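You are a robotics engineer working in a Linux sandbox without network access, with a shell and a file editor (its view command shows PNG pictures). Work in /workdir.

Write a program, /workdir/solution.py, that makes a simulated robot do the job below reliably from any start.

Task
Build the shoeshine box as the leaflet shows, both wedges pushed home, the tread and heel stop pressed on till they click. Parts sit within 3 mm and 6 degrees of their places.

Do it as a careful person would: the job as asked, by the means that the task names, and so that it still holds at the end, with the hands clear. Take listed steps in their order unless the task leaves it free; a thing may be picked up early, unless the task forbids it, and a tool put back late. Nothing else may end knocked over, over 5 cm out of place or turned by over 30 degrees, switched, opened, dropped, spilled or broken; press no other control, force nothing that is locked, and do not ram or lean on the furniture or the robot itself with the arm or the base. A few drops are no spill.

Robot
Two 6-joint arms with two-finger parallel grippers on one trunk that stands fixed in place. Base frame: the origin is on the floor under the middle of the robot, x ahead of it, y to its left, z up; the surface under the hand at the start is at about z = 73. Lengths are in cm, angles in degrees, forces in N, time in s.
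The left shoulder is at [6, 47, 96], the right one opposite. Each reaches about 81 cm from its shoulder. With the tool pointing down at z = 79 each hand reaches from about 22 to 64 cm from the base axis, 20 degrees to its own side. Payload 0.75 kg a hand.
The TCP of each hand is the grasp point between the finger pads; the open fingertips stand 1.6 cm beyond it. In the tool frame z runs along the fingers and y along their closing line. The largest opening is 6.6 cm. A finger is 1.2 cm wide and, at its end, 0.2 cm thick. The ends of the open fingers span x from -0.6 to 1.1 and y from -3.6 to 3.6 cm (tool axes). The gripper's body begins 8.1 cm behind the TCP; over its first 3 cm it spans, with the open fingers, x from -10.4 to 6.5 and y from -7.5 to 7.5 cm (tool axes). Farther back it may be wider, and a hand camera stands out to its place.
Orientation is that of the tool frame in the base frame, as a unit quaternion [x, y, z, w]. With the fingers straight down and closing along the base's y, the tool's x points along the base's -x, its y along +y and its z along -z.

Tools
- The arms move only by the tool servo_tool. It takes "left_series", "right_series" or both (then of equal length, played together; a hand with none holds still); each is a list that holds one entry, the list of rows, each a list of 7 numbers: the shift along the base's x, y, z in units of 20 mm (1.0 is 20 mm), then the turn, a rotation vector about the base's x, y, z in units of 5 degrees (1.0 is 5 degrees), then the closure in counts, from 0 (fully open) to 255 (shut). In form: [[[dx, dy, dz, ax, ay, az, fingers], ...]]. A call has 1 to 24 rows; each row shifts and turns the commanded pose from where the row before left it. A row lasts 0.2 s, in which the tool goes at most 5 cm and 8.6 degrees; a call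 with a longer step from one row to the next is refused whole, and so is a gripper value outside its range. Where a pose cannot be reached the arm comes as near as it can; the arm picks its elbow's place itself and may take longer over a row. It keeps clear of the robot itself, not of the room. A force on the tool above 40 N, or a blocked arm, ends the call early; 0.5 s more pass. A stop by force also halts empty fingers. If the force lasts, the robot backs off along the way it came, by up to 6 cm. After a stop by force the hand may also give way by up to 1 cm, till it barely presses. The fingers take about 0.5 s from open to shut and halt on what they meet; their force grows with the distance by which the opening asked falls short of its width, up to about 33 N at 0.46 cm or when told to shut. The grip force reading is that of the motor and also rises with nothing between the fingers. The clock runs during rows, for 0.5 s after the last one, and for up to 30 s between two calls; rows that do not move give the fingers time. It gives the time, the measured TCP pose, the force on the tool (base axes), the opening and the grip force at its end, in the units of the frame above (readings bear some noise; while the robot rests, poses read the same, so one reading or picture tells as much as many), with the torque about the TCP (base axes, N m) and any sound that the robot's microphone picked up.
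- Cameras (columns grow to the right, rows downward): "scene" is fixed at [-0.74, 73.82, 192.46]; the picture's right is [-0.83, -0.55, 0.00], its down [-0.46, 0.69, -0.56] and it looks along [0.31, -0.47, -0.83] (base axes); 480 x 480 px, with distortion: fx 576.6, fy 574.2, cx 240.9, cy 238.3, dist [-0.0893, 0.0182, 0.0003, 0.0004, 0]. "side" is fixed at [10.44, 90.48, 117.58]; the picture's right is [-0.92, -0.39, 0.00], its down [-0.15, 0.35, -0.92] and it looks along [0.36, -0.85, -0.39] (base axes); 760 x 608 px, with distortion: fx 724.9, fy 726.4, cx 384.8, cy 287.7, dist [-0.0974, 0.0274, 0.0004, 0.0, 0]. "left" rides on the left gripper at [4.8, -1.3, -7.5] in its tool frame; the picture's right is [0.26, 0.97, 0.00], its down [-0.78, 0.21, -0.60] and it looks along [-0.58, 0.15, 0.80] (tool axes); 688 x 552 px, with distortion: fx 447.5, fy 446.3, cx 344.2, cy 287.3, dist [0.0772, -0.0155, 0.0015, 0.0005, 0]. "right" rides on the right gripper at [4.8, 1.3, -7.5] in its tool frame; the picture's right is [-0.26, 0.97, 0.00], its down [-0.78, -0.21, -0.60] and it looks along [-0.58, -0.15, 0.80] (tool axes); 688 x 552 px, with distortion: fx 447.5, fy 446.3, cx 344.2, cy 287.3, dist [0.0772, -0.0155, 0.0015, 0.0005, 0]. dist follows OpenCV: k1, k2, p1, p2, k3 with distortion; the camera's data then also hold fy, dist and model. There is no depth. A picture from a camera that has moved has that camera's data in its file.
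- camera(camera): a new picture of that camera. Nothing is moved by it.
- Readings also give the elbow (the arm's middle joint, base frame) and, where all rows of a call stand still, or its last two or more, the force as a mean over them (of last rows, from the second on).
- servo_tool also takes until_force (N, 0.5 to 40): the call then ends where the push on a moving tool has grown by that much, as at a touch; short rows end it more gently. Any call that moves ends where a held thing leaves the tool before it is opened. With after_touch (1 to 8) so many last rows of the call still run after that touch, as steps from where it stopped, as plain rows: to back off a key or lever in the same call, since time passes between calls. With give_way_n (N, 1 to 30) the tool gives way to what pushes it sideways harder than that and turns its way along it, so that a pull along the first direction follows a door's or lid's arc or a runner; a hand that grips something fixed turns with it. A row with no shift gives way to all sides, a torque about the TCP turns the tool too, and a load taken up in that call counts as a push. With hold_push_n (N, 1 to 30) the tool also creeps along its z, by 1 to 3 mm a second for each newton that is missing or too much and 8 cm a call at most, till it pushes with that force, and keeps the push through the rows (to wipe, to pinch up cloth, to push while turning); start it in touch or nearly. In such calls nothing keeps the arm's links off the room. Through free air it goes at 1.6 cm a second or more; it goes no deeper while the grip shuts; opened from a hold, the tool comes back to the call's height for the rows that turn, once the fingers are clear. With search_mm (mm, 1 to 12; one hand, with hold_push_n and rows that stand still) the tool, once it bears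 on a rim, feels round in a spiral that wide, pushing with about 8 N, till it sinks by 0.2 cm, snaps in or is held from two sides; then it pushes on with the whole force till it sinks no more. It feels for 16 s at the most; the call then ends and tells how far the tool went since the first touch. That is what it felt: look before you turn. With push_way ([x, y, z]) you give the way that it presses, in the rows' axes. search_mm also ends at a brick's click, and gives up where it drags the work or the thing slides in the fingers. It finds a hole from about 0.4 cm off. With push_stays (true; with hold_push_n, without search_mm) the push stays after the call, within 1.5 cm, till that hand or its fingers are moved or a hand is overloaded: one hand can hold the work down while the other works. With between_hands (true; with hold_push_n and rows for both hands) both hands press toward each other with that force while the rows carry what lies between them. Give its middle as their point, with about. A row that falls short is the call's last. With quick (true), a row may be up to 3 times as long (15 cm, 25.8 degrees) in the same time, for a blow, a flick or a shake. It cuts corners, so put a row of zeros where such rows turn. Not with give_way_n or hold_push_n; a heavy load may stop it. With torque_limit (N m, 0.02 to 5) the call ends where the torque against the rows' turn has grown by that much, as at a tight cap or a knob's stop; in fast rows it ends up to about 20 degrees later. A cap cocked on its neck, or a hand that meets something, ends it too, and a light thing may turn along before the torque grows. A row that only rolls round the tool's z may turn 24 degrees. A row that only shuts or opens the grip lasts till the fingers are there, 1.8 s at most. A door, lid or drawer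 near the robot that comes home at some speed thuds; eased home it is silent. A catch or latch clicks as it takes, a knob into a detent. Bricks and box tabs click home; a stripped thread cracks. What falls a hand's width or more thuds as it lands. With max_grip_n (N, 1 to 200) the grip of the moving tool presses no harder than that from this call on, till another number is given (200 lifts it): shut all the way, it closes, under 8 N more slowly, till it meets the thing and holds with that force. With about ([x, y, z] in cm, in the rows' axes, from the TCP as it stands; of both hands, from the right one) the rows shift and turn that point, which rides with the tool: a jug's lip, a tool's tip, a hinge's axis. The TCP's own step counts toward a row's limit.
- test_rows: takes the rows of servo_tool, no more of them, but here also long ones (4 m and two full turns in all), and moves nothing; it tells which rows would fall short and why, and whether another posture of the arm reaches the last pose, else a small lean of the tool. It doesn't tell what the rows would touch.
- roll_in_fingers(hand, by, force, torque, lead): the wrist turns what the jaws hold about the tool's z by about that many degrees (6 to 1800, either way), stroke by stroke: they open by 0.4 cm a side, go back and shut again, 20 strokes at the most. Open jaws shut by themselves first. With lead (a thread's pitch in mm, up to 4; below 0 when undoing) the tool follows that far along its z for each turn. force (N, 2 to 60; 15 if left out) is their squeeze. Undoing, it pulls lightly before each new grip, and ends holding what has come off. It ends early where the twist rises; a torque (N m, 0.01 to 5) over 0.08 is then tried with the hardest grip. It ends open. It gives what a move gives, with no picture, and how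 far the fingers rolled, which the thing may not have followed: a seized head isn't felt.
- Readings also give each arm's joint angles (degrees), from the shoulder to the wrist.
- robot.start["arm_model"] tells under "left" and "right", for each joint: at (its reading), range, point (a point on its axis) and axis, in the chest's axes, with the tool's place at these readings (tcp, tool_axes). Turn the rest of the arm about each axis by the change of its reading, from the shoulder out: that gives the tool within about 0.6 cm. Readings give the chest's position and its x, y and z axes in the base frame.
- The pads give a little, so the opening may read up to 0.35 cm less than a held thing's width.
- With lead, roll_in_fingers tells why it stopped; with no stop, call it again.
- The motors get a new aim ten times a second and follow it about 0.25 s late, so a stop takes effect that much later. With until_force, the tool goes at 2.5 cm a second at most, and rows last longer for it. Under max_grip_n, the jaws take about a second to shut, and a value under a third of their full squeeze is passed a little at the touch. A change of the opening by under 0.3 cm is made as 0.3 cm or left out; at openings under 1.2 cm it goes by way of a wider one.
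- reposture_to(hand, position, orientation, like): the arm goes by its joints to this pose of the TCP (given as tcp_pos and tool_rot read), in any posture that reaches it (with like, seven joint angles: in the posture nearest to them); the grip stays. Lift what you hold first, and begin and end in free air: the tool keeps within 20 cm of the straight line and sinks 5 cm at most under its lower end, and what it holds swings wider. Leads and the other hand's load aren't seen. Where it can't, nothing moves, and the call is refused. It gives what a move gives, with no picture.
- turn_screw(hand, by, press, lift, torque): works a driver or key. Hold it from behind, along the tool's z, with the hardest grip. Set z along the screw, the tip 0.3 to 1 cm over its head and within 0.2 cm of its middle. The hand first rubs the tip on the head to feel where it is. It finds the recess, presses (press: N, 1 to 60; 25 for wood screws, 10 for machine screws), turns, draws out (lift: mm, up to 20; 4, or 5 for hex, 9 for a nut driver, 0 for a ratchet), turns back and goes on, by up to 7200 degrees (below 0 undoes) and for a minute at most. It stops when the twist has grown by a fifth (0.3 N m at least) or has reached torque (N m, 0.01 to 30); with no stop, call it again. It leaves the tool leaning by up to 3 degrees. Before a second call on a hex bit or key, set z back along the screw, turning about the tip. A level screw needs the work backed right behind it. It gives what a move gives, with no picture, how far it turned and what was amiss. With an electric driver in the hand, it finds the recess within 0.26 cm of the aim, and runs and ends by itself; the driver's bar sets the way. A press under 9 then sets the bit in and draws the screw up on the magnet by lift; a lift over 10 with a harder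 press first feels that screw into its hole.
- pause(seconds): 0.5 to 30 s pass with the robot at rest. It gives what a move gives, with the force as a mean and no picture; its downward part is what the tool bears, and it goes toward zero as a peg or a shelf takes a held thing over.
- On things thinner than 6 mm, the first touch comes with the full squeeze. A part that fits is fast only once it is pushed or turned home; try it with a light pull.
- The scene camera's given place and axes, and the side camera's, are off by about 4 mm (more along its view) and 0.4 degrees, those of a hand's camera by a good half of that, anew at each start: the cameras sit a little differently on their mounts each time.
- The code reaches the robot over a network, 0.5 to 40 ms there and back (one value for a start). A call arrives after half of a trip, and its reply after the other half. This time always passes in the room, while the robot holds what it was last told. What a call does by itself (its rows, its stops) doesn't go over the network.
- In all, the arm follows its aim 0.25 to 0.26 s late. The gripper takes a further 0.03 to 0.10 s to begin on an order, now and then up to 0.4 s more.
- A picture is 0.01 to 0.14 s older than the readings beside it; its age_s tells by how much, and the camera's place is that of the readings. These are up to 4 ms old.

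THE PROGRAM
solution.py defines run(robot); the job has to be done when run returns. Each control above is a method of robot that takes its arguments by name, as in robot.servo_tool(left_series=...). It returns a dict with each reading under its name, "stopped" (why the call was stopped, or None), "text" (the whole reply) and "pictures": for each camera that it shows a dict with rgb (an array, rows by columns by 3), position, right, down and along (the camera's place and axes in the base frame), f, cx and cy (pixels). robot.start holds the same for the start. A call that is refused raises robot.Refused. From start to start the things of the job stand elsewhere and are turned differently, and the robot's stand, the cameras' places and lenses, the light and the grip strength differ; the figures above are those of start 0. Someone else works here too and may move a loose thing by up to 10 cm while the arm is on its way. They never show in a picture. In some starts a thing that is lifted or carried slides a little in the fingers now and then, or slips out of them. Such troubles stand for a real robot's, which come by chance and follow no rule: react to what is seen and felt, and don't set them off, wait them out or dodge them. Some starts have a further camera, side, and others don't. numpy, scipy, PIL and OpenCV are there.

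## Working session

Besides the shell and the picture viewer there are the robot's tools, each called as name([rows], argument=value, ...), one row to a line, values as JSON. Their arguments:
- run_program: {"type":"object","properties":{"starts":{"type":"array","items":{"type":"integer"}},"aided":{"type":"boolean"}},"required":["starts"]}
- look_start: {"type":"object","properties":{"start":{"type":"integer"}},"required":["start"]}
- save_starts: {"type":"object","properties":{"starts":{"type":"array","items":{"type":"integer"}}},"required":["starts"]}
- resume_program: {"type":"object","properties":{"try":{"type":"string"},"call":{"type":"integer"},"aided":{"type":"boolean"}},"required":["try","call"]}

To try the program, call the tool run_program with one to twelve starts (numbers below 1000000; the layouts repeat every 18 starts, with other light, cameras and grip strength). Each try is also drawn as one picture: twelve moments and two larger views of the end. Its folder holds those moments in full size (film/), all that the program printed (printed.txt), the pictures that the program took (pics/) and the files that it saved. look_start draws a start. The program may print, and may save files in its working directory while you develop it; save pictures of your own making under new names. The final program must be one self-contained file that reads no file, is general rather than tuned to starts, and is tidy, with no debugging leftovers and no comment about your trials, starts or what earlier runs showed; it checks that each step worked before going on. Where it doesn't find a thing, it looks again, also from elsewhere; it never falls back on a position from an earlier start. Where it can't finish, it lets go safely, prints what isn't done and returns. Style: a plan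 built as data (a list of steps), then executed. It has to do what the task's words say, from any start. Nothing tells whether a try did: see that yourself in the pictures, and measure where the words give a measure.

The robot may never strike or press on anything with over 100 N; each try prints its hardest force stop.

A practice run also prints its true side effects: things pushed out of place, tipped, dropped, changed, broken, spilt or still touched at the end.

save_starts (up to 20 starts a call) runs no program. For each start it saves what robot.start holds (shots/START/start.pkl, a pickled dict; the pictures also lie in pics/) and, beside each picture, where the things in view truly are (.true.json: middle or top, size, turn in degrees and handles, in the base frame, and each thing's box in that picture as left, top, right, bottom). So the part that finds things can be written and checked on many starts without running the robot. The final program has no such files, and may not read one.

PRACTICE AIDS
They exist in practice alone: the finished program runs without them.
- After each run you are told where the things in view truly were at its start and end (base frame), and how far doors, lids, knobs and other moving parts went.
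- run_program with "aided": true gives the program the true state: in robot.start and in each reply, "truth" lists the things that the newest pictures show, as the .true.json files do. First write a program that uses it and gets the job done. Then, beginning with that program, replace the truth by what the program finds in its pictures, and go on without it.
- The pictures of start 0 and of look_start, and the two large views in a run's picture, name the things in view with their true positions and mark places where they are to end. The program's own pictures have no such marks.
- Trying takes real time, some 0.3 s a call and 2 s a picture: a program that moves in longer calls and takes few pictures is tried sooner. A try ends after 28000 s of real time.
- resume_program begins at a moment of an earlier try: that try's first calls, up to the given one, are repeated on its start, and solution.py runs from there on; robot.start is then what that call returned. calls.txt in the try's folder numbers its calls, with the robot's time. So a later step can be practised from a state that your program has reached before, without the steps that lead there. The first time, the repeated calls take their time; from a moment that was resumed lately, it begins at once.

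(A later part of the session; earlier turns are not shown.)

View /tmp/a.png

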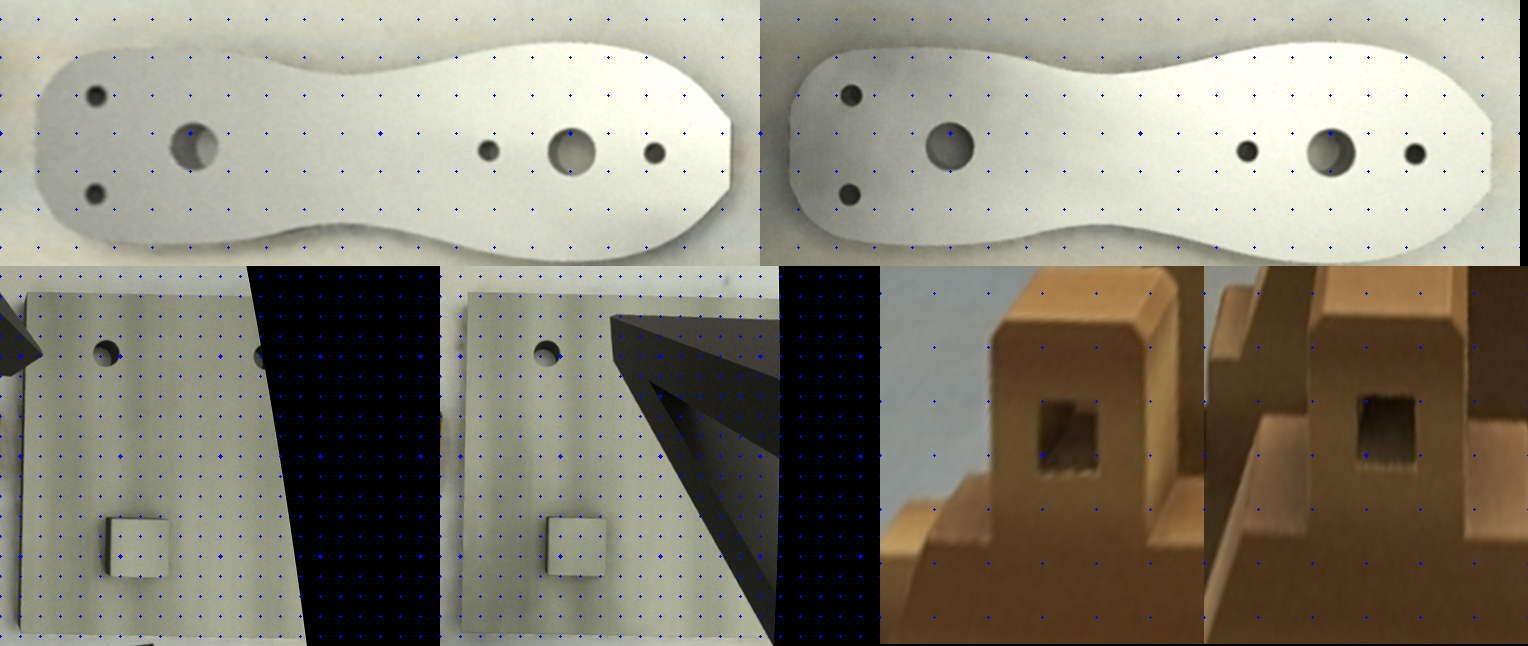

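```bash
cd /workdir; cat > src/10_parts.py <<'E'


# ---------------------------------------------------------------- the kit

UPRIGHT = frame(turn(X, 90))
GRAIN, HALO = 0.1, 4.0


class Prism:
    """Outlines (the first with the solid inside, the others holes) drawn out along z, with an optional round edge."""

    def __init__(self, loops, low, high, pose=frame(), radius=0.0, spacing=0.35):
        loops = [np.asarray(loop, float) for loop in loops]
        turning = [cv2.contourArea(loop.astype(np.float32), True) > 0 for loop in loops]
        self.loops = [loop if (k == 0) == turning[k] else loop[::-1] for k, loop in enumerate(loops)]
        self.low, self.high, self.pose, self.radius, self.spacing = low, high, pose, radius, spacing
        self.starts = np.vstack(self.loops)
        self.ends = np.vstack([np.roll(loop, -1, 0) for loop in self.loops])
        self.box = np.array([np.r_[loops[0].min(0), low], np.r_[loops[0].max(0), high]])
        self.corner = self.box[0, :2] - HALO
        solid = np.zeros(((np.ptp(self.box, axis=0)[1::-1] + 2 * HALO) / GRAIN).astype(int), np.uint8)
        cv2.fillPoly(solid, [np.round((loop - self.corner) / GRAIN * 16).astype(np.int32) for loop in loops], 1, shift=4)
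        outside, inside = (cv2.distanceTransform(m, cv2.DIST_L2, 5) for m in (1 - solid, solid))
        self.field = (outside - np.maximum(inside - 1, 0)) * GRAIN

    def edges(self):
        """Rows of point, direction, the two faces' normals, length, radius, and whether the edge is sharp."""
        rows = []

        def add(start, end, first, second, sharp):
            length = np.linalg.norm(end - start)
            count = max(1, round(length / self.spacing))
            rows.extend(np.r_[start + (end - start) * (k + 0.5) / count, unit(end - start), first, second,
                              length / count, self.radius, sharp and not self.radius] for k in range(count))

        for loop in self.loops:
            steps = np.roll(loop, -1, 0) - loop
            normals = unit(np.c_[steps[:, 1], -steps[:, 0], np.zeros(len(loop))])
            for point, step, normal, before in zip(loop, steps, normals, np.roll(normals, 1, 0)):
                add(np.r_[point, self.high], np.r_[point + step, self.high], normal, Z, True)
                add(np.r_[point, self.low], np.r_[point + step, self.low], normal, -Z, True)
                add(np.r_[point, self.low], np.r_[point, self.high], normal, before, normal @ before < 0.8)
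        rows = np.array(rows)
        rows[:, :12] = (rows[:, :12].reshape(-1, 3) @ self.pose[:3, :3].T).reshape(-1, 12)
        rows[:, :3] += self.pose[:3, 3]
        return rows

    def distance(self, points):
        """Signed distance of points given in the frame of the part."""
        p = carry(inverse(self.pose), points)
        cell = np.round((p[:, :2] - self.corner) / GRAIN).astype(int)
        kept = np.clip(cell, 0, np.array(self.field.shape[::-1]) - 1)
        flat = self.field[kept[:, 1], kept[:, 0]] + np.abs(cell - kept).max(1) * GRAIN
        tall = np.maximum(self.low - p[:, 2], p[:, 2] - self.high)
        outside = np.hypot(np.maximum(flat, 0), np.maximum(tall, 0))
        return outside + np.minimum(np.maximum(flat, tall), 0) - self.radius

    def hides(self, eye, points):
        """Which of the points the prism hides from the eye, all in the frame of the part."""
        back = inverse(self.pose)
        eye = carry(back, eye)
        rays = carry(back, points) - eye + 1e-9
        walls = np.sort((self.box[None] - eye) / rays[:, None], 1)
        enter, leave = np.maximum(walls[:, 0].max(1), 0), np.minimum(walls[:, 1].min(1), 1)
        hidden = enter < leave
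        ray = rays[hidden, :2]
        a, b = self.starts - eye[:2], self.ends - eye[:2]
        side_a, side_b = (ray[:, :1] * c[:, 1] - ray[:, 1:] * c[:, 0] for c in (a, b))
        crossing = (side_a > 0) != (side_b > 0)
        where = (a[:, 0] * b[:, 1] - a[:, 1] * b[:, 0]) / np.where(crossing, side_b - side_a, 1)
        before = (crossing & (where < enter[hidden, None] + 1e-9)).sum(1)
        within = (crossing & (where < leave[hidden, None])).sum(1) - before
        hidden[hidden] = (before % 2 == 1) | (within > 0)
        return hidden


def oblong(length, width, x=0.0, y=0.0):
    return np.array([(1, -1), (1, 1), (-1, 1), (-1, -1)]) * (length / 2, width / 2) + (x, y)


def disc(diameter, x=0.0, y=0.0, sides=16):
    a = np.arange(sides) * 2 * np.pi / sides
    return np.c_[np.cos(a), np.sin(a)] * diameter / (1 + np.cos(np.pi / sides)) + (x, y)


def mirrored(half, axis=0):
    half = np.array(half, float)
    return np.vstack([half, half[::-1] * ((-1, 1), (1, -1))[axis]])


def notch(x, width, mouth, depth, lead=0.15):
    """A notch in an outline that runs toward +x along its lower edge, or toward -x along its upper edge."""
    s = np.sign(depth)
    w, c = s * width / 2, s * lead
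    return [(x - w - c, mouth), (x - w, mouth + c), (x - w, mouth + depth),
            (x + w, mouth + depth), (x + w, mouth + c), (x + w + c, mouth)]


def board(half, thickness, holes=()):
    return [Prism([mirrored(half), *holes], -thickness / 2, thickness / 2, UPRIGHT)]


def peg(diameter, low, high, x=0.0):
    return Prism([disc(diameter - 0.2, x)], low + 0.1, high - 0.1, radius=0.1, spacing=0.15)


class Kind:
    """A sort of thing: its shape as it sits in the box, its colour, and the turns that leave it the same."""

    def __init__(self, name, prisms, colour=None, turns=(0, 180), count=1):
        self.name, self.prisms, self.colour, self.count = name, prisms, colour, count
        self.twins = [at(yaw=a) for a in turns]
        self.edges = np.vstack([prism.edges() for prism in prisms])
        points = self.edges[:, :3] + unit(self.edges[:, 6:9] + self.edges[:, 9:12]) * self.edges[:, 13:14]
        self.skin = points[np.unique(np.round(points / 0.6), axis=0, return_index=True)[1]]
        self.hull = points[ConvexHull(points).vertices]
        self.middle = (points.min(0) + points.max(0)) / 2
        self.reach = np.linalg.norm(points - self.middle, axis=1).max()

    def distance(self, points):
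        return np.min([prism.distance(points) for prism in self.prisms], 0)


SOLE = [(-9.2, 0.95), (-8.9, 1.55), (-8.5, 2.0), (-8, 2.3), (-7, 2.53), (-6, 2.6), (-5, 2.6), (-4, 2.53), (-3, 2.35),
        (-2, 2.1), (-1, 2.0), (0, 2.05), (1, 2.2), (2, 2.45), (3, 2.7), (4, 2.85), (5, 2.9), (6, 2.8), (7, 2.5),
        (8, 1.95), (9.2, 0.9)]
TREAD_END = [(1.9, -2.2), (2.5, -2.04), (2.94, -1.6), (3.1, -1.0), (3.1, 1.0), (2.94, 1.6), (2.5, 2.04), (1.9, 2.2)]

FLOOR = Kind("floor", [Prism([oblong(28, 16), oblong(1.32, 7.15, 11.5), oblong(1.32, 7.15, -11.5)], 0, 1.7)], "brown")
END = Kind("end board", board(
    [(3.35, -1.2), (3.5, -1.05), (3.5, 0), (8, 0), (8, 6.85), *notch(6.2, 1.0, 6.85, -3.5, 0.2), (4.75, 6.85),
     (2.75, 13.4), (1.5, 13.4), (1.5, 17.4), (1.2, 17.7)], 1.2, [oblong(1.1, 1.3, 0, 15.4)]), "tan", count=2)
SIDE = Kind("side board", board(
    [*notch(11.5, 1.32, 0, 3.5), (14, 0), (14, 7), *notch(3.8, 1.0, 7, -3.5)], 0.9), "red", count=2)
DIVIDER = Kind("divider", board([*notch(6.2, 1.0, 0, 3.5), (8, 0), (8, 7)], 0.9), "tan", count=2)
BRIDGE = Kind("bridge", [Prism(
    [mirrored([(15.7, -2.75), (16.5, -1.95), (16.5, 1.95), (15.7, 2.75)]), oblong(1.4, 3.15, 11.5),
     oblong(1.4, 3.15, -11.5), disc(1.32, 5), disc(1.32, -5)], 0, 1.4)], "brown")
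WEDGE = Kind("wedge", [Prism(
    [[(-2.8, 0), (2.8, 0), (2.8, 0.6), (2.65, 0.77), (-2.8, 1.55)]], -0.5, 0.5, UPRIGHT, spacing=0.15)],
    "red", (0,), 2)
PILLAR = Kind("pillar", [
    peg(1.2, -1.0, 4.6), Prism([disc(2.4, sides=24)], 0.5, 3.1, spacing=0.2),
    Prism([disc(3.0, sides=32)], 0, 0.5), Prism([disc(3.0, sides=32)], 3.1, 3.6)], "tan", range(0, 360, 15), 2)
FOOTREST = Kind("footrest", [Prism(
    [mirrored(SOLE, 1), disc(1.27, 5), disc(1.27, -5), disc(0.55, 2.8), disc(0.55, 7.2),
     disc(0.55, -7.6, 1.3), disc(0.55, -7.6, -1.3)], 0, 1.2)], "grey", (0,))
TREAD = Kind("tread", [Prism([mirrored(TREAD_END)], 0, 0.7, spacing=0.2),
                       peg(0.5, -0.8, 0.2, 2.2), peg(0.5, -0.8, 0.2, -2.2)], "black")
HEEL = Kind("heel stop", [Prism([oblong(3.6, 1.0)], 0.2, 1.2, radius=0.2, spacing=0.15),
                          peg(0.5, -0.8, 0.2, 1.3), peg(0.5, -0.8, 0.2, -1.3)], "brass")
RACK = Kind("rack", [Prism([oblong(16, 31)], 0, 0.8)])
TRAY = Kind("fittings board", [Prism([oblong(20, 17), disc(1.32, -5.7, 5.2), disc(1.32, 2.3, 5.2)], 0, 1.4),
                               Prism([oblong(3, 3, -4.2, -4.5)], 1.4, 2.4), Prism([oblong(2.2, 2.2, 6, -4.5)], 1.4, 2.4)],
            turns=(0,))
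PLATFORM = Kind("platform", [Prism([oblong(14, 120, 11.2)], 78.3, 83.3, spacing=20)])


@dataclass(eq=False)
class Thing:
    kind: Kind
    pose: np.ndarray
    seat: np.ndarray = field(default=None, repr=False)

    @property
    def middle(self):
        return carry(self.pose, self.kind.middle)

    def distance(self, points):
        return self.kind.distance(carry(inverse(self.pose), points))
E
cat > src/15_body.py <<'E'


# ---------------------------------------------------------------- the robot's own shape

FINGER_LEVELS = np.array([(1.6, -0.35, 0.8, 0.0, 0.2), (-3.9, -2.35, 2.8, 0.5, 2.7),
                          (-4.6, -2.5, 2.95, 0.6, 2.9), (-7.0, -1.7, 2.1, 1.0, 2.9)])


def finger_points(heights, grown=0.0):
    """Corners of one finger's cross sections, with y counted outward from its pad."""
    rows = [[np.interp(-z, -FINGER_LEVELS[:, 0], column) for column in FINGER_LEVELS.T] for z in heights]
    return np.array([(x, y, z + grown) for z, x0, x1, y0, y1 in rows
                     for x in (x0 - grown, (x0 + x1) / 2, x1 + grown) for y in (y0 - grown / 2, y1 + grown)])


FINGER_SKIN = finger_points([1.6, 1.1, 0.5, -0.2, -1.0, -1.9, -2.9, -3.9, -4.6, -5.8])
FINGER_SHADE = np.unique(ConvexHull(finger_points(FINGER_LEVELS[:, 0], 0.2)).equations.round(4), axis=0)
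HAND_BALLS = np.array(
    [(x, y, -8.3, 1.5) for x in (-2.1, -0.5, 1.2) for y in np.linspace(-6.4, 6.4, 7)]
    + [(3.6, 1.3, -8.5, 1.1), (5.5, 1.3, -8.0, 1.5), (-0.6, 0, -11.6, 3.0), (-0.3, 0, -15.5, 3.4), (0, 0, -20, 3.8),
       (-4.5, 0, -12.2, 2.0), (-7.6, 0, -12.2, 2.9), (-9.6, 0, -11.2, 2.9)])


def hand_balls(side, opening):
    """Balls (x, y, z, radius) in the tool frame that stand for the fingers and the hand."""
    finger = np.c_[FINGER_SKIN + Y * opening / 2, np.zeros(len(FINGER_SKIN))]
    return np.vstack([finger, finger * (1, -1, 1, 1), HAND_BALLS * (1, SIDES[side], 1, 1)])


def link_balls(side, q):
    """Balls (x, y, z, radius) in the base frame that stand for the upper arm and the forearm."""
    pivots = chain(side, q)[1]
    steps = np.linspace(0.15, 1, 6)[:, None]
    spans = [pivots[..., k, None, :] * (1 - steps) + pivots[..., k + 1, None, :] * steps for k in (1, 2)]
    centres = np.concatenate(spans, -2)
    return np.concatenate([centres, np.full(centres.shape[:-1] + (1,), 4.0)], -1)


@dataclass
class Posture:
    """An arm as it truly stands."""
    side: str
    q: np.ndarray
    opening: float

    def balls(self):
        hand = HAND_BALLS * (1, SIDES[self.side], 1, 1)
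        return np.vstack([np.c_[carry(forward(self.side, self.q), hand[:, :3]), hand[:, 3]],
                          link_balls(self.side, self.q)])

    def hides(self, eye, points, own):
        hidden = np.zeros(len(points), bool)
        back = inverse(forward(self.side, self.q))
        for s in (1, -1):
            start, ends = (carry(back, p) * (1, s, 1) - Y * self.opening / 2 for p in (eye, points))
            here, there = (p @ FINGER_SHADE[:, :3].T + FINGER_SHADE[:, 3] for p in (start, ends))
            outer = here > 0
            with np.errstate(divide="ignore", invalid="ignore"):
                enter = np.where(there[:, outer] < 0, here[outer] / (here - there)[:, outer], 2).max(1)
                leave = np.where(there[:, ~outer] > 0, here[~outer] / (here - there)[:, ~outer], 1).min(1)
            hidden |= enter < leave
        if not own:
            balls, rays = self.balls(), points - eye
            length = np.linalg.norm(rays, axis=1, keepdims=True)
            along = rays / length @ (balls[:, :3] - eye).T
            off = ((balls[:, :3] - eye) ** 2).sum(1) - along ** 2
            hidden |= ((off < (balls[:, 3] + 0.4) ** 2) & (along > 0) & (along < length)).any(1)
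        return hidden
E
cat > src/20_vision.py <<'E'


# ---------------------------------------------------------------- pictures

CALIBRATION_SPREAD = np.array([3.0] * 6 + [0.2] * 3 + [0.3] * 3)
VIEW_SPREAD = np.array([0.03] * 3 + [0.08] * 3)
STAND = Thing(PLATFORM, frame())


class View:
    """One picture of a hand camera, with the joint readings and openings of both arms."""

    def __init__(self, side, picture, readings, calibration):
        self.side, self.readings, self.rgb = side, readings, picture["rgb"]
        self.matrix = np.array([[picture["f"], 0, picture["cx"]], [0, picture["fy"], picture["cy"]], [0, 0, 1]])
        self.dist = np.array(picture["dist"], float)
        axes = Rotation.from_matrix(np.c_[picture["right"], picture["down"], picture["along"]]).as_matrix()
        self.mount = inverse(forward(side, readings[side][0])) @ frame(axes, picture["position"])
        self.calibrate(calibration)

    def calibrate(self, calibration):
        self.arms = {side: Posture(side, q + calibration[side][:6], opening)
                     for side, (q, opening) in self.readings.items()}
        fault = calibration[self.side]
        self.pose = forward(self.side, self.arms[self.side].q) @ self.mount @ frame(spin(fault[9:]), fault[6:9])

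    @property
    def eye(self):
        return self.pose[:3, 3]

    def levers(self):
        """How the camera shifts and turns with the twelve numbers of its arm's calibration."""
        return np.c_[joint_twists(self.side, self.arms[self.side].q, self.eye), np.kron(np.eye(2), self.pose[:3, :3])]

    def project(self, points):
        """Pixels, and whether they lie in the picture."""
        p = carry(inverse(self.pose), points)
        x, y = (np.clip(p[..., k] / np.maximum(p[..., 2], 0.1), -1.3, 1.3) for k in (0, 1))
        k1, k2, p1, p2, k3 = self.dist
        r = x * x + y * y
        gain = 1 + r * (k1 + r * (k2 + r * k3))
        u = self.matrix[0, 0] * (x * gain + 2 * p1 * x * y + p2 * (r + 2 * x * x)) + self.matrix[0, 2]
        v = self.matrix[1, 1] * (y * gain + p1 * (r + 2 * y * y) + 2 * p2 * x * y) + self.matrix[1, 2]
        rows, columns = self.rgb.shape[:2]
        return np.stack([u, v], -1), (p[..., 2] > 2) & (u > 3) & (u < columns - 4) & (v > 3) & (v < rows - 4)

    def rays(self, pixels):
        flat = cv2.undistortPoints(np.array(pixels, float)[:, None], self.matrix, self.dist)[:, 0]
        return np.c_[flat, np.ones(len(flat))]

    def shows(self, points, things=()):
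        """Which points are in the picture and hidden neither by the robot nor by the things."""
        shown = self.project(points)[1]
        for side, arm in self.arms.items():
            shown[shown] = ~arm.hides(self.eye, points[shown], side == self.side)
        for thing in [STAND, *things]:
            rays, centre = points[shown] - self.eye, thing.middle - self.eye
            near = shown.copy()
            near[shown] = np.linalg.norm(np.cross(unit(rays), centre), axis=1) < thing.kind.reach
            back = inverse(thing.pose)
            for prism in thing.kind.prisms if near.any() else ():
                shown[near] &= ~prism.hides(carry(back, self.eye), carry(back, points[near]))
        return shown

    def open_pixels(self):
        """A mask of the picture that leaves out the robot."""
        rows, columns = self.rgb.shape[:2]
        grid = np.stack(np.meshgrid(np.arange(4, columns, 8), np.arange(4, rows, 8)), -1)
        points = carry(self.pose, self.rays(grid.reshape(-1, 2)) * 200)
        hidden = STAND.kind.prisms[0].hides(self.eye, points)
        for side, arm in self.arms.items():
            hidden |= arm.hides(self.eye, points, side == self.side)
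        hidden = cv2.dilate(hidden.reshape(grid.shape[:2]).astype(np.uint8), np.ones((3, 3)))
        return cv2.resize(1 - hidden, (columns, rows), interpolation=cv2.INTER_NEAREST)


def sample(image, pixels):
    pixels = np.asarray(pixels, np.float32)
    flat = pixels.reshape(-1, pixels.shape[-2], 2)
    values = cv2.remap(image, flat, None, cv2.INTER_LINEAR, borderMode=cv2.BORDER_REPLICATE)
    return values.reshape(pixels.shape[:-1] + image.shape[2:])


def calibrate_by_texture(views):
    """Joint offsets and camera mounts of both arms that make the rays to matched spots meet."""
    finder, spots = cv2.SIFT_create(1200, contrastThreshold=0.008, edgeThreshold=8), []
    for view in views:
        grey = cv2.GaussianBlur(cv2.cvtColor(view.rgb, cv2.COLOR_RGB2GRAY), (0, 0), 0.8)
        keys, marks = finder.detectAndCompute(grey, view.open_pixels())
        rays = view.rays([np.array(key.pt) - 0.25 for key in keys])
        ways = rays @ view.pose[:3, :3].T
        ground = view.eye + ways * ((TABLE - view.eye[2]) / np.minimum(ways[:, 2:], -0.05))
        spots.append((rays, np.sqrt(marks / marks.sum(1, keepdims=True)), ground))
    pairs = []
    for i, j in itertools.combinations(range(len(views)), 2):
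        (rays_i, marks_i, ground_i), (rays_j, marks_j, ground_j) = spots[i], spots[j]
        if np.linalg.norm(np.median(ground_i, 0) - np.median(ground_j, 0)) > 40:
            continue
        alike = marks_i @ marks_j.T
        own, best = np.arange(len(alike)), alike.argmax(1)
        first, mutual = alike[own, best], alike.argmax(0)[best] == own
        alike[own, best] = 0
        good = mutual & (1 - first < 0.6 * (1 - alike.max(1))) & (np.linalg.norm(ground_i - ground_j[best], axis=1) < 18)
        pairs += [np.r_[i, j, rays_i[k], rays_j[best[k]]] for k in own[good][np.argsort(-first[good])][:60]]
    if len(pairs) < 100:
        raise Trouble("the pictures have too little in common")
    pairs = np.array(pairs)
    first, second = pairs[:, :2].T.astype(int)

    def misses(x, scale):
        calibration = dict(zip(SIDES, x.reshape(2, 12) * CALIBRATION_SPREAD))
        for view in views:
            view.calibrate(calibration)
        poses = np.array([view.pose for view in views])
        a, b = (np.einsum("nij,nj->ni", poses[k, :3, :3], pairs[:, c:c + 3]) for k, c in ((first, 2), (second, 5)))
        base = poses[second, :3, 3] - poses[first, :3, 3]
        across_a, across_b = np.cross(base, b), np.cross(base, a)
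        miss = views[0].matrix[0, 0] * (a * across_a).sum(1) / np.sqrt((across_a ** 2 + across_b ** 2).sum(1))
        return np.r_[0.5 * np.sign(miss) * np.sqrt(np.log1p((miss / scale) ** 2)), x]

    x = np.zeros(24)
    for scale in (12, 3, 1):
        x = least_squares(misses, x, args=(scale,), max_nfev=7).x
    misses(x, 1)
    return dict(zip(SIDES, x.reshape(2, 12) * CALIBRATION_SPREAD))


# ---------------------------------------------------------------- fitting shapes to edges

PEAKS = 4


def spread(pose=frame(), shift=(0.1, 0.1, 0.1), tilt=(0.5, 0.5, 0.5)):
    """A matrix that maps six unit errors to a twist, with the given sizes along the axes of a pose."""
    return np.kron(np.eye(2), pose[:3, :3]) * np.r_[shift, tilt]


def lying(shift, yaw, lift=0.05, tilt=0.2):
    return spread(frame(), (shift, shift, lift), (tilt, tilt, yaw))


@dataclass(eq=False)
class Group:
    """Things that are fitted as one rigid body. The fit fills in how well the pictures bear them out."""
    things: list
    spread: np.ndarray
    pivot: np.ndarray = None
    support: float = 0.0
    seen: float = 0.0


def outline(view, thing, things, most):
    """Points of the thing's edges that the view shows, their directions, and their weights."""
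    rows = thing.kind.edges
    eye = carry(inverse(thing.pose), view.eye)
    sight = unit(eye - rows[:, :3])
    facing = np.stack([(rows[:, k:k + 3] * sight).sum(1) for k in (6, 9)])
    rim = (facing[0] > 0) != (facing[1] > 0)
    kept = rim | ((rows[:, 14] > 0) & (facing.min(0) > 0.1))
    rows, sight, rim = rows[kept], sight[kept], rim[kept]
    outward, across = unit(rows[:, 6:9] + rows[:, 9:12]), np.cross(rows[:, 3:6], sight)
    across_unit = unit(across) * np.sign((across * outward).sum(1, keepdims=True))
    points = carry(thing.pose, rows[:, :3] + across_unit * rows[:, 13:14])
    pixels = rows[:, 12] * np.linalg.norm(across, axis=1) * view.matrix[0, 0] / np.linalg.norm(points - view.eye, axis=1)
    probes = points + 0.04 * outward @ thing.pose[:3, :3].T
    shown = np.flatnonzero(view.shows(probes, things) & (probes[:, 2] > TABLE - 0.1))
    stride = len(shown) // most + 1
    shown = shown[::stride]
    weight = np.minimum(pixels[shown] * stride / 4, 1) * np.where(rim[shown], 1, 0.5)
    return points[shown], rows[shown, 3:6] @ thing.pose[:3, :3].T, weight


def edge_peaks(image, pixels, normals, width):
    """Offsets along each normal of the strongest edges that run across it, and their strengths from 0 to 1."""
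    steps = np.arange(-width - 1, width + 1.1, 0.5)
    tangents = normals[:, ::-1] * (1, -1)
    line = pixels[:, None] + steps[:, None] * normals[:, None]
    left, middle, right = (sample(image, line + k * tangents[:, None]) for k in (-1.2, 0, 1.2))
    profile = (left + middle + right) / 3
    across = ((profile[:, 2:] - profile[:, :-2]) ** 2).sum(-1)
    along = ((left - right)[:, 1:-1] ** 2).sum(-1) / 2.4 ** 2
    slope = np.sqrt(across)
    before, here, after = slope[:, :-2], slope[:, 1:-1], slope[:, 2:]
    clean = np.maximum(across - 5 * along - 3, 0)[:, 1:-1] ** 0.5
    strength = np.where((here > before) & (here >= after), clean / (clean + 5), 0)
    offset = steps[2:-2] + 0.25 * (after - before) / np.maximum(2 * here - before - after, 1e-6)
    order = np.argsort(-strength, 1)[:, :PEAKS]
    strength = np.take_along_axis(strength, order, 1)
    return np.where(strength > 0, np.take_along_axis(offset, order, 1), 99), strength


class Evidence:
    """For edge points of the groups in all views: where edges lie near them, and how the unknowns move them."""

    def __init__(self, views, groups, things, view_spreads, width, most):
        columns = 6 * (len(groups) + len(views))
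        parts = []
        for v, view in enumerate(views):
            found = [(g, *outline(view, thing, things, most)) for g, group in enumerate(groups) for thing in group.things]
            owner = np.concatenate([np.full(len(f[1]), f[0]) for f in found])
            points, ways, weight = (np.concatenate([f[k] for f in found]) for k in (1, 2, 3))
            if len(points) == 0:
                continue
            pixels = view.project(points)[0]
            flow = np.stack([view.project(points + 0.01 * axis)[0] - pixels for axis in (X, Y, Z)], -1) * 100
            normals = unit(np.einsum("nij,nj->ni", flow, ways))[:, ::-1] * (1, -1)
            pull = np.einsum("ni,nij->nj", normals, flow)
            pivots = np.array([group.pivot for group in groups])[owner]
            of_group, of_view = (np.c_[pull, np.radians(np.cross(points - p, pull))] for p in (pivots, view.eye))
            of_group = np.einsum("ni,nij->nj", of_group, np.array([group.spread for group in groups])[owner])
            image = cv2.GaussianBlur(view.rgb.astype(np.float32), (0, 0), 0.6)
            parts.append((owner, np.full(len(owner), len(groups) + v), of_group, -of_view @ view_spreads[v], weight,
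                          *edge_peaks(image, pixels, normals, width)))
        if not parts:
            parts = [(np.zeros(0, int),) * 2 + (np.zeros((0, 6)),) * 2 + (np.zeros(0),) + (np.zeros((0, PEAKS)),) * 2]
        self.group, self.view, self.of_group, self.of_view, self.weight, self.offset, self.strength = (
            np.concatenate(column) for column in zip(*parts))
        self.columns = columns

    def moved(self, x):
        return (self.of_group * x[self.group]).sum(1) + (self.of_view * x[self.view]).sum(1)

    def match(self, moved, blur, rows=slice(None)):
        """For each point, the miss to the edge that suits it best, and how well that one suits."""
        miss = self.offset[rows] - moved[..., None]
        suits = self.strength[rows] / (1 + (miss / blur) ** 2) ** 2
        best = suits.argmax(-1)[..., None]
        return np.take_along_axis(miss, best, -1)[..., 0], np.take_along_axis(suits, best, -1)[..., 0]

    def search(self, x, block, blur, random):
        """Tries many values for the six unknowns of one group or view, polishes the best and keeps the winner."""
        rows = np.flatnonzero((self.group == block) | (self.view == block))
        rows = rows[::len(rows) // 400 + 1]
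        if len(rows) < 8:
            return
        lever = np.where(self.group[rows, None] == block, self.of_group[rows], self.of_view[rows]).astype(np.float32)
        rest, weight = self.moved(x)[rows] - lever @ x[block], self.weight[rows]
        loose = np.linalg.norm(lever, axis=0) > 0.7 * np.sqrt(len(rows))
        if not loose.any():
            return

        def scores(tries, width):
            return self.match(rest + tries @ lever.T, width, rows)[1] @ weight - 0.01 * weight.sum() * (tries ** 2).sum(1)

        tries = np.vstack([x[block], np.where(loose, random.normal(0, 1.1, (60 * loose.sum() ** 2, 6)), x[block])])
        tries = np.vstack([tries[:1], tries[np.argsort(-scores(tries, 2 * blur))[:12]]])
        for width in blur * np.array([2, 2, 1.5, 1.5, 1, 1]):
            miss, suits = self.match(rest + tries @ lever.T, width, rows)
            weighted = (suits * weight / width ** 2)[..., None] * lever
            normal = np.swapaxes(weighted, 1, 2) @ lever + np.eye(6)
            tries = tries + np.linalg.solve(normal, (np.einsum("tni,tn->ti", weighted, miss) - tries)[..., None])[..., 0]
        x[block] = tries[scores(tries, blur).argmax()]

    def normal_equations(self, x, blur):
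        miss, suits = self.match(self.moved(x), blur)
        weight = suits * self.weight / blur ** 2 / 2
        normal, right = np.zeros((self.columns, self.columns)), np.zeros(self.columns)
        pair = self.group * self.columns + self.view
        for key in np.unique(pair):
            rows = pair == key
            index = np.r_[6 * (key // self.columns) + np.arange(6), 6 * (key % self.columns) + np.arange(6)]
            lever = np.c_[self.of_group[rows], self.of_view[rows]]
            normal[np.ix_(index, index)] += (lever.T * weight[rows]) @ lever
            right[index] += (lever.T * weight[rows]) @ miss[rows]
        return normal, right


def fit(views, groups, things, width=12, view_spread=1.0, calibration=None, most=200):
    """Moves the groups, and a little the cameras, till the things' edges lie on edges in the pictures.

    With a calibration, that one is refined as well.
    """
    random, count = np.random.default_rng(0), len(groups)
    view_spreads = [np.diag(VIEW_SPREAD * s) for s in np.broadcast_to(view_spread, len(views))]
    for group in groups:
        if group.pivot is None:
            group.pivot = np.mean([thing.middle for thing in group.things], 0)
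    prior = np.eye(6 * (count + len(views)))
    if calibration:
        levers = np.zeros((len(prior), 24))
        for v, view in enumerate(views):
            first = 12 * list(SIDES).index(view.side)
            levers[6 * (count + v):6 * (count + v + 1), first:first + 12] = np.linalg.solve(
                view_spreads[v], view.levers() * CALIBRATION_SPREAD / 3)
        prior = np.linalg.inv(prior + levers @ levers.T)
    total = np.zeros((count + len(views), 6))
    for reach, blurs in ((width, (2.5, 2, 1.5, 1.2, 1)), (4, (1.2, 1, 0.8, 0.8, 0.8))):
        evidence = Evidence(views, groups, things, view_spreads, reach, most)
        x = np.zeros_like(total)
        for block in [*range(len(x)), *range(count)] if reach > 4 else ():
            evidence.search(x, block, 1.2, random)
        for blur in blurs:
            normal, right = evidence.normal_equations(x, blur)
            x += np.linalg.solve(normal + prior, right - prior @ (total + x).ravel()).reshape(-1, 6)
        total += x
        for group, step in zip(groups, x):
            twist = group.spread @ step
            motion = nudged(frame(place=group.pivot), twist) @ frame(place=-group.pivot)
            group.pivot = group.pivot + twist[:3]
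            for thing in group.things:
                thing.pose = motion @ thing.pose
        for view, scale, step in zip(views, view_spreads, x[count:]):
            view.pose = nudged(view.pose, scale @ step)
    miss, suits = evidence.match(evidence.moved(x), 1.5)
    for g, group in enumerate(groups):
        weight = evidence.weight * (evidence.group == g)
        group.seen = weight.sum()
        group.support = weight @ np.minimum(suits * 1.5, 1) / max(group.seen, 1)
    if calibration:
        for side, change in zip(SIDES, (levers.T @ prior @ total.ravel()).reshape(2, 12)):
            calibration[side] = calibration[side] + change * CALIBRATION_SPREAD / 3
    return evidence, x
E
cat > dev/lab.py <<'E'
import glob, pickle, time, sys
_src=''.join(open(f).read() for f in sorted(glob.glob('/workdir/src/*.py')))
open('/tmp/_all.py','w').write(_src); exec(compile(_src,'/tmp/_all.py','exec'))
np.set_printoptions(precision=2,suppress=True,linewidth=170); cv2.setNumThreads(1)
def readlog(path):
    out=[]
    with open(path,'rb') as f:
        while True:
            try: out.append(pickle.load(f))
            except (EOFError,pickle.UnpicklingError): return out
def srun(s): return f"{'007' if s<9 else '008'}_start{s}"
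def readq(r,h):
    q=solve(h,frame(Rotation.from_quat(r[h+'_tool_rot']).as_matrix(),r[h+'_tcp_pos']))
    return np.array(r[h+'_joint angles'])[[0,1,3,4,5,6]] if np.isnan(q).any() else q
ZERO={h:np.zeros(12) for h in SIDES}
def load(run,cal=ZERO):
    L=readlog(f'/workdir/runs/{run}/log.pkl'); V=[]; last=L[0][2]; truth={}
    for n,kw,r in L:
        if 'left_tcp_pos' in r: last=r
        for t in r.get('truth',[]): truth.setdefault((t['name'],tuple(np.round(np.array(t['centre'])/1.0))),t)
        for c,p in r['pictures'].items():
            if c in SIDES and n!='start':
                p=dict(p,rgb=cv2.imdecode(p['rgb'],1)[...,::-1].copy()); V.append(View(c,p,{h:(readq(last,h),last[h+'_opening']) for h in SIDES},cal))
    return V,list(truth.values())
NAMES={'box floor':FLOOR,'red side board':SIDE,'divider':DIVIDER,'end board':END,'bridge board':BRIDGE,'red wedge':WEDGE,'pillar':PILLAR,'footrest':FOOTREST,'brass heel stop':HEEL,'rubber tread':TREAD,'board stand':RACK,'fittings board':TRAY}
def true_things(truth):
    out=[]
    for t in truth:
        k=NAMES.get(t['name'])
        if k is None: continue
        R=turn(Z,t['yaw'])@(turn(X,t['tilt']) if k is HEEL else np.eye(3)); p=np.array(t['centre'])-R@k.middle
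        if k in(RACK,TRAY): p=np.r_[t['centre'][:2],73]
        th=Thing(k,frame(R,p)); th.truth=t; out.append(th)
    return out
def overlay(v,things,scale=1,others=None,gamma=1):
    im=cv2.resize((255*(v.rgb[...,::-1]/255)**gamma).astype(np.uint8),None,fx=scale,fy=scale,interpolation=cv2.INTER_CUBIC)
    for t in things:
        P=outline(v,t,others or things,2000)[0]
        for u in v.project(P)[0]: cv2.circle(im,tuple(int(round(a)) for a in (u+.5)*scale-.5),0 if scale<2 else 1,(0,255,0) if t.kind.colour!='grey' else (255,0,255),-1)
    return im
def sheet(ims,cols,scale=1,path='/tmp/a.png'):
    H=max(i.shape[0] for i in ims); W=max(i.shape[1] for i in ims)
    ims=[cv2.copyMakeBorder(i,0,H-i.shape[0],0,W-i.shape[1],0) for i in ims]
    if scale!=1: ims=[cv2.resize(i,None,fx=scale,fy=scale,interpolation=cv2.INTER_AREA if scale<1 else cv2.INTER_CUBIC) for i in ims]
    while len(ims)%cols: ims.append(ims[0]*0)
    cv2.imwrite(path,np.vstack([np.hstack(ims[k:k+cols]) for k in range(0,len(ims),cols)]))
E
cat > /tmp/t1.py <<'E'
import os; os.environ['OMP_NUM_THREADS']=os.environ['OPENBLAS_NUM_THREADS']='1'
exec(open('/workdir/dev/lab.py').read())
for s in eval(sys.argv[1]):
    V,truth=load(srun(s)); t0=time.time(); cal=calibrate_by_texture(V); t1=time.time(); c0=dict(cal)
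    T=true_things(truth); G=[Group([t],lying(.25,1.0,.02,.05)) for t in T if t.kind in(FLOOR,SIDE,DIVIDER,END,BRIDGE,FOOTREST,TRAY)]
    fit(V,G,T,calibration=cal,most=80); t2=time.time()
    print(s,'t %.1f %.1f'%(t1-t0,t2-t1),'err',np.array([g.things[0].middle-g.things[0].truth['centre'] for g in G])[:,:2].mean(0),'max %.2f'%np.abs(np.array([g.things[0].middle-g.things[0].truth['centre'] for g in G])[:,:2]).max(),'sup',np.array([g.support for g in G]))
    if s in(0,17):
        for h in SIDES: print(c0[h]); print(cal[h])
    pickle.dump((c0,cal,[t.pose for t in T]),open(f'/tmp/cal{s}.pkl','wb'))
E
python3 /tmp/t1.py "range(0,9)" > /tmp/o1 & python3 /tmp/t1.py "range(9,18)"; wait; cat /tmp/o1
```

```text
9 t 5.1 1.7 err [-0.05 -0.04] max 0.13 sup [0.85 0.87 0.88 0.88 0.85 0.83 0.83 0.89 0.82 0.67]
10 t 5.2 1.6 err [-0.21  0.07] max 0.27 sup [0.81 0.87 0.87 0.85 0.89 0.82 0.81 0.92 0.87 0.75]
11 t 5.2 1.6 err [0.11 0.29] max 0.47 sup [0.81 0.83 0.84 0.86 0.85 0.77 0.79 0.87 0.84 0.67]
12 t 5.1 1.7 err [ 0.06 -0.35] max 0.46 sup [0.74 0.78 0.77 0.77 0.78 0.64 0.71 0.87 0.83 0.65]
13 t 5.1 1.6 err [ 0.11 -0.02] max 0.28 sup [0.73 0.84 0.84 0.83 0.85 0.75 0.76 0.87 0.71 0.64]
14 t 5.4 1.6 err [0.53 0.25] max 0.65 sup [0.79 0.78 0.82 0.84 0.8  0.72 0.77 0.85 0.86 0.7 ]
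15 t 5.0 1.6 err [0.02 0.31] max 0.45 sup [0.7  0.84 0.8  0.85 0.86 0.81 0.81 0.89 0.81 0.71]
16 t 4.9 1.7 err [-0.2   0.21] max 0.43 sup [0.76 0.85 0.85 0.88 0.83 0.74 0.77 0.88 0.81 0.7 ]
17 t 5.3 1.6 err [-0.16  0.34] max 0.47 sup [0.82 0.87 0.89 0.88 0.9  0.82 0.82 0.92 0.83 0.64]
[ 1.33  0.05 -0.28 -4.79  1.37 -4.2   0.05  0.33  0.14 -0.09 -0.03  0.02]
[ 1.44  0.68 -0.74 -4.88  1.45 -4.22  0.03  0.34  0.16 -0.07 -0.05  0.01]
[-0.71 -0.45 -0.58  3.09  1.8  -2.07  0.1   0.18  0.01  0.07 -0.07 -0.1 ]
[-0.92 -0.18 -0.62  3.18  1.74 -2.09  0.05  0.14  0.05  0.05 -0.06 -0.08]
0 t 4.9 1.6 err [ 0.02 -0.09] max 0.49 sup [0.8  0.87 0.84 0.88 0.9  0.75 0.78 0.91 0.8  0.74]
[ 1.69  0.09 -0.48 -2.83 -0.3   2.24  0.12 -0.   -0.38 -0.12 -0.12 -0.14]
[ 1.55  0.02 -0.36 -2.75 -0.36  2.25  0.13 -0.06 -0.34 -0.15 -0.07 -0.11]
[-2.02 -0.77  0.64  3.97  1.44 -0.26 -0.18  0.02  0.18  0.17  0.02  0.05]
[-2.1  -0.43  0.43  4.06  1.52 -0.29 -0.14  0.04  0.08  0.16 -0.02  0.01]
1 t 5.1 1.7 err [-0.24 -0.11] max 0.38 sup [0.8  0.85 0.82 0.85 0.86 0.82 0.83 0.93 0.84 0.74]
2 t 5.2 1.6 err [0.18 0.14] max 0.60 sup [0.84 0.87 0.86 0.89 0.85 0.82 0.83 0.92 0.84 0.73]
3 t 5.2 1.8 err [0.12 0.16] max 0.26 sup [0.75 0.89 0.86 0.89 0.9  0.81 0.74 0.92 0.83 0.78]
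4 t 5.0 1.6 err [-0.38  0.02] max 0.52 sup [0.75 0.86 0.83 0.84 0.87 0.75 0.77 0.91 0.84 0.74]
5 t 5.5 1.6 err [-0.2  0.4] max 0.59 sup [0.77 0.81 0.46 0.89 0.85 0.73 0.69 0.89 0.85 0.7 ]
6 t 5.3 1.6 err [-0.04  0.2 ] max 0.27 sup [0.76 0.8  0.81 0.82 0.87 0.73 0.74 0.91 0.85 0.68]
7 t 5.3 1.6 err [-0.03  0.4 ] max 0.59 sup [0.8  0.86 0.85 0.88 0.88 0.86 0.84 0.88 0.69 0.48]
8 t 5.2 1.7 err [ 0.02 -0.14] max 0.32 sup [0.77 0.86 0.86 0.88 0.85 0.8  0.82 0.9  0.83 0.76]
```

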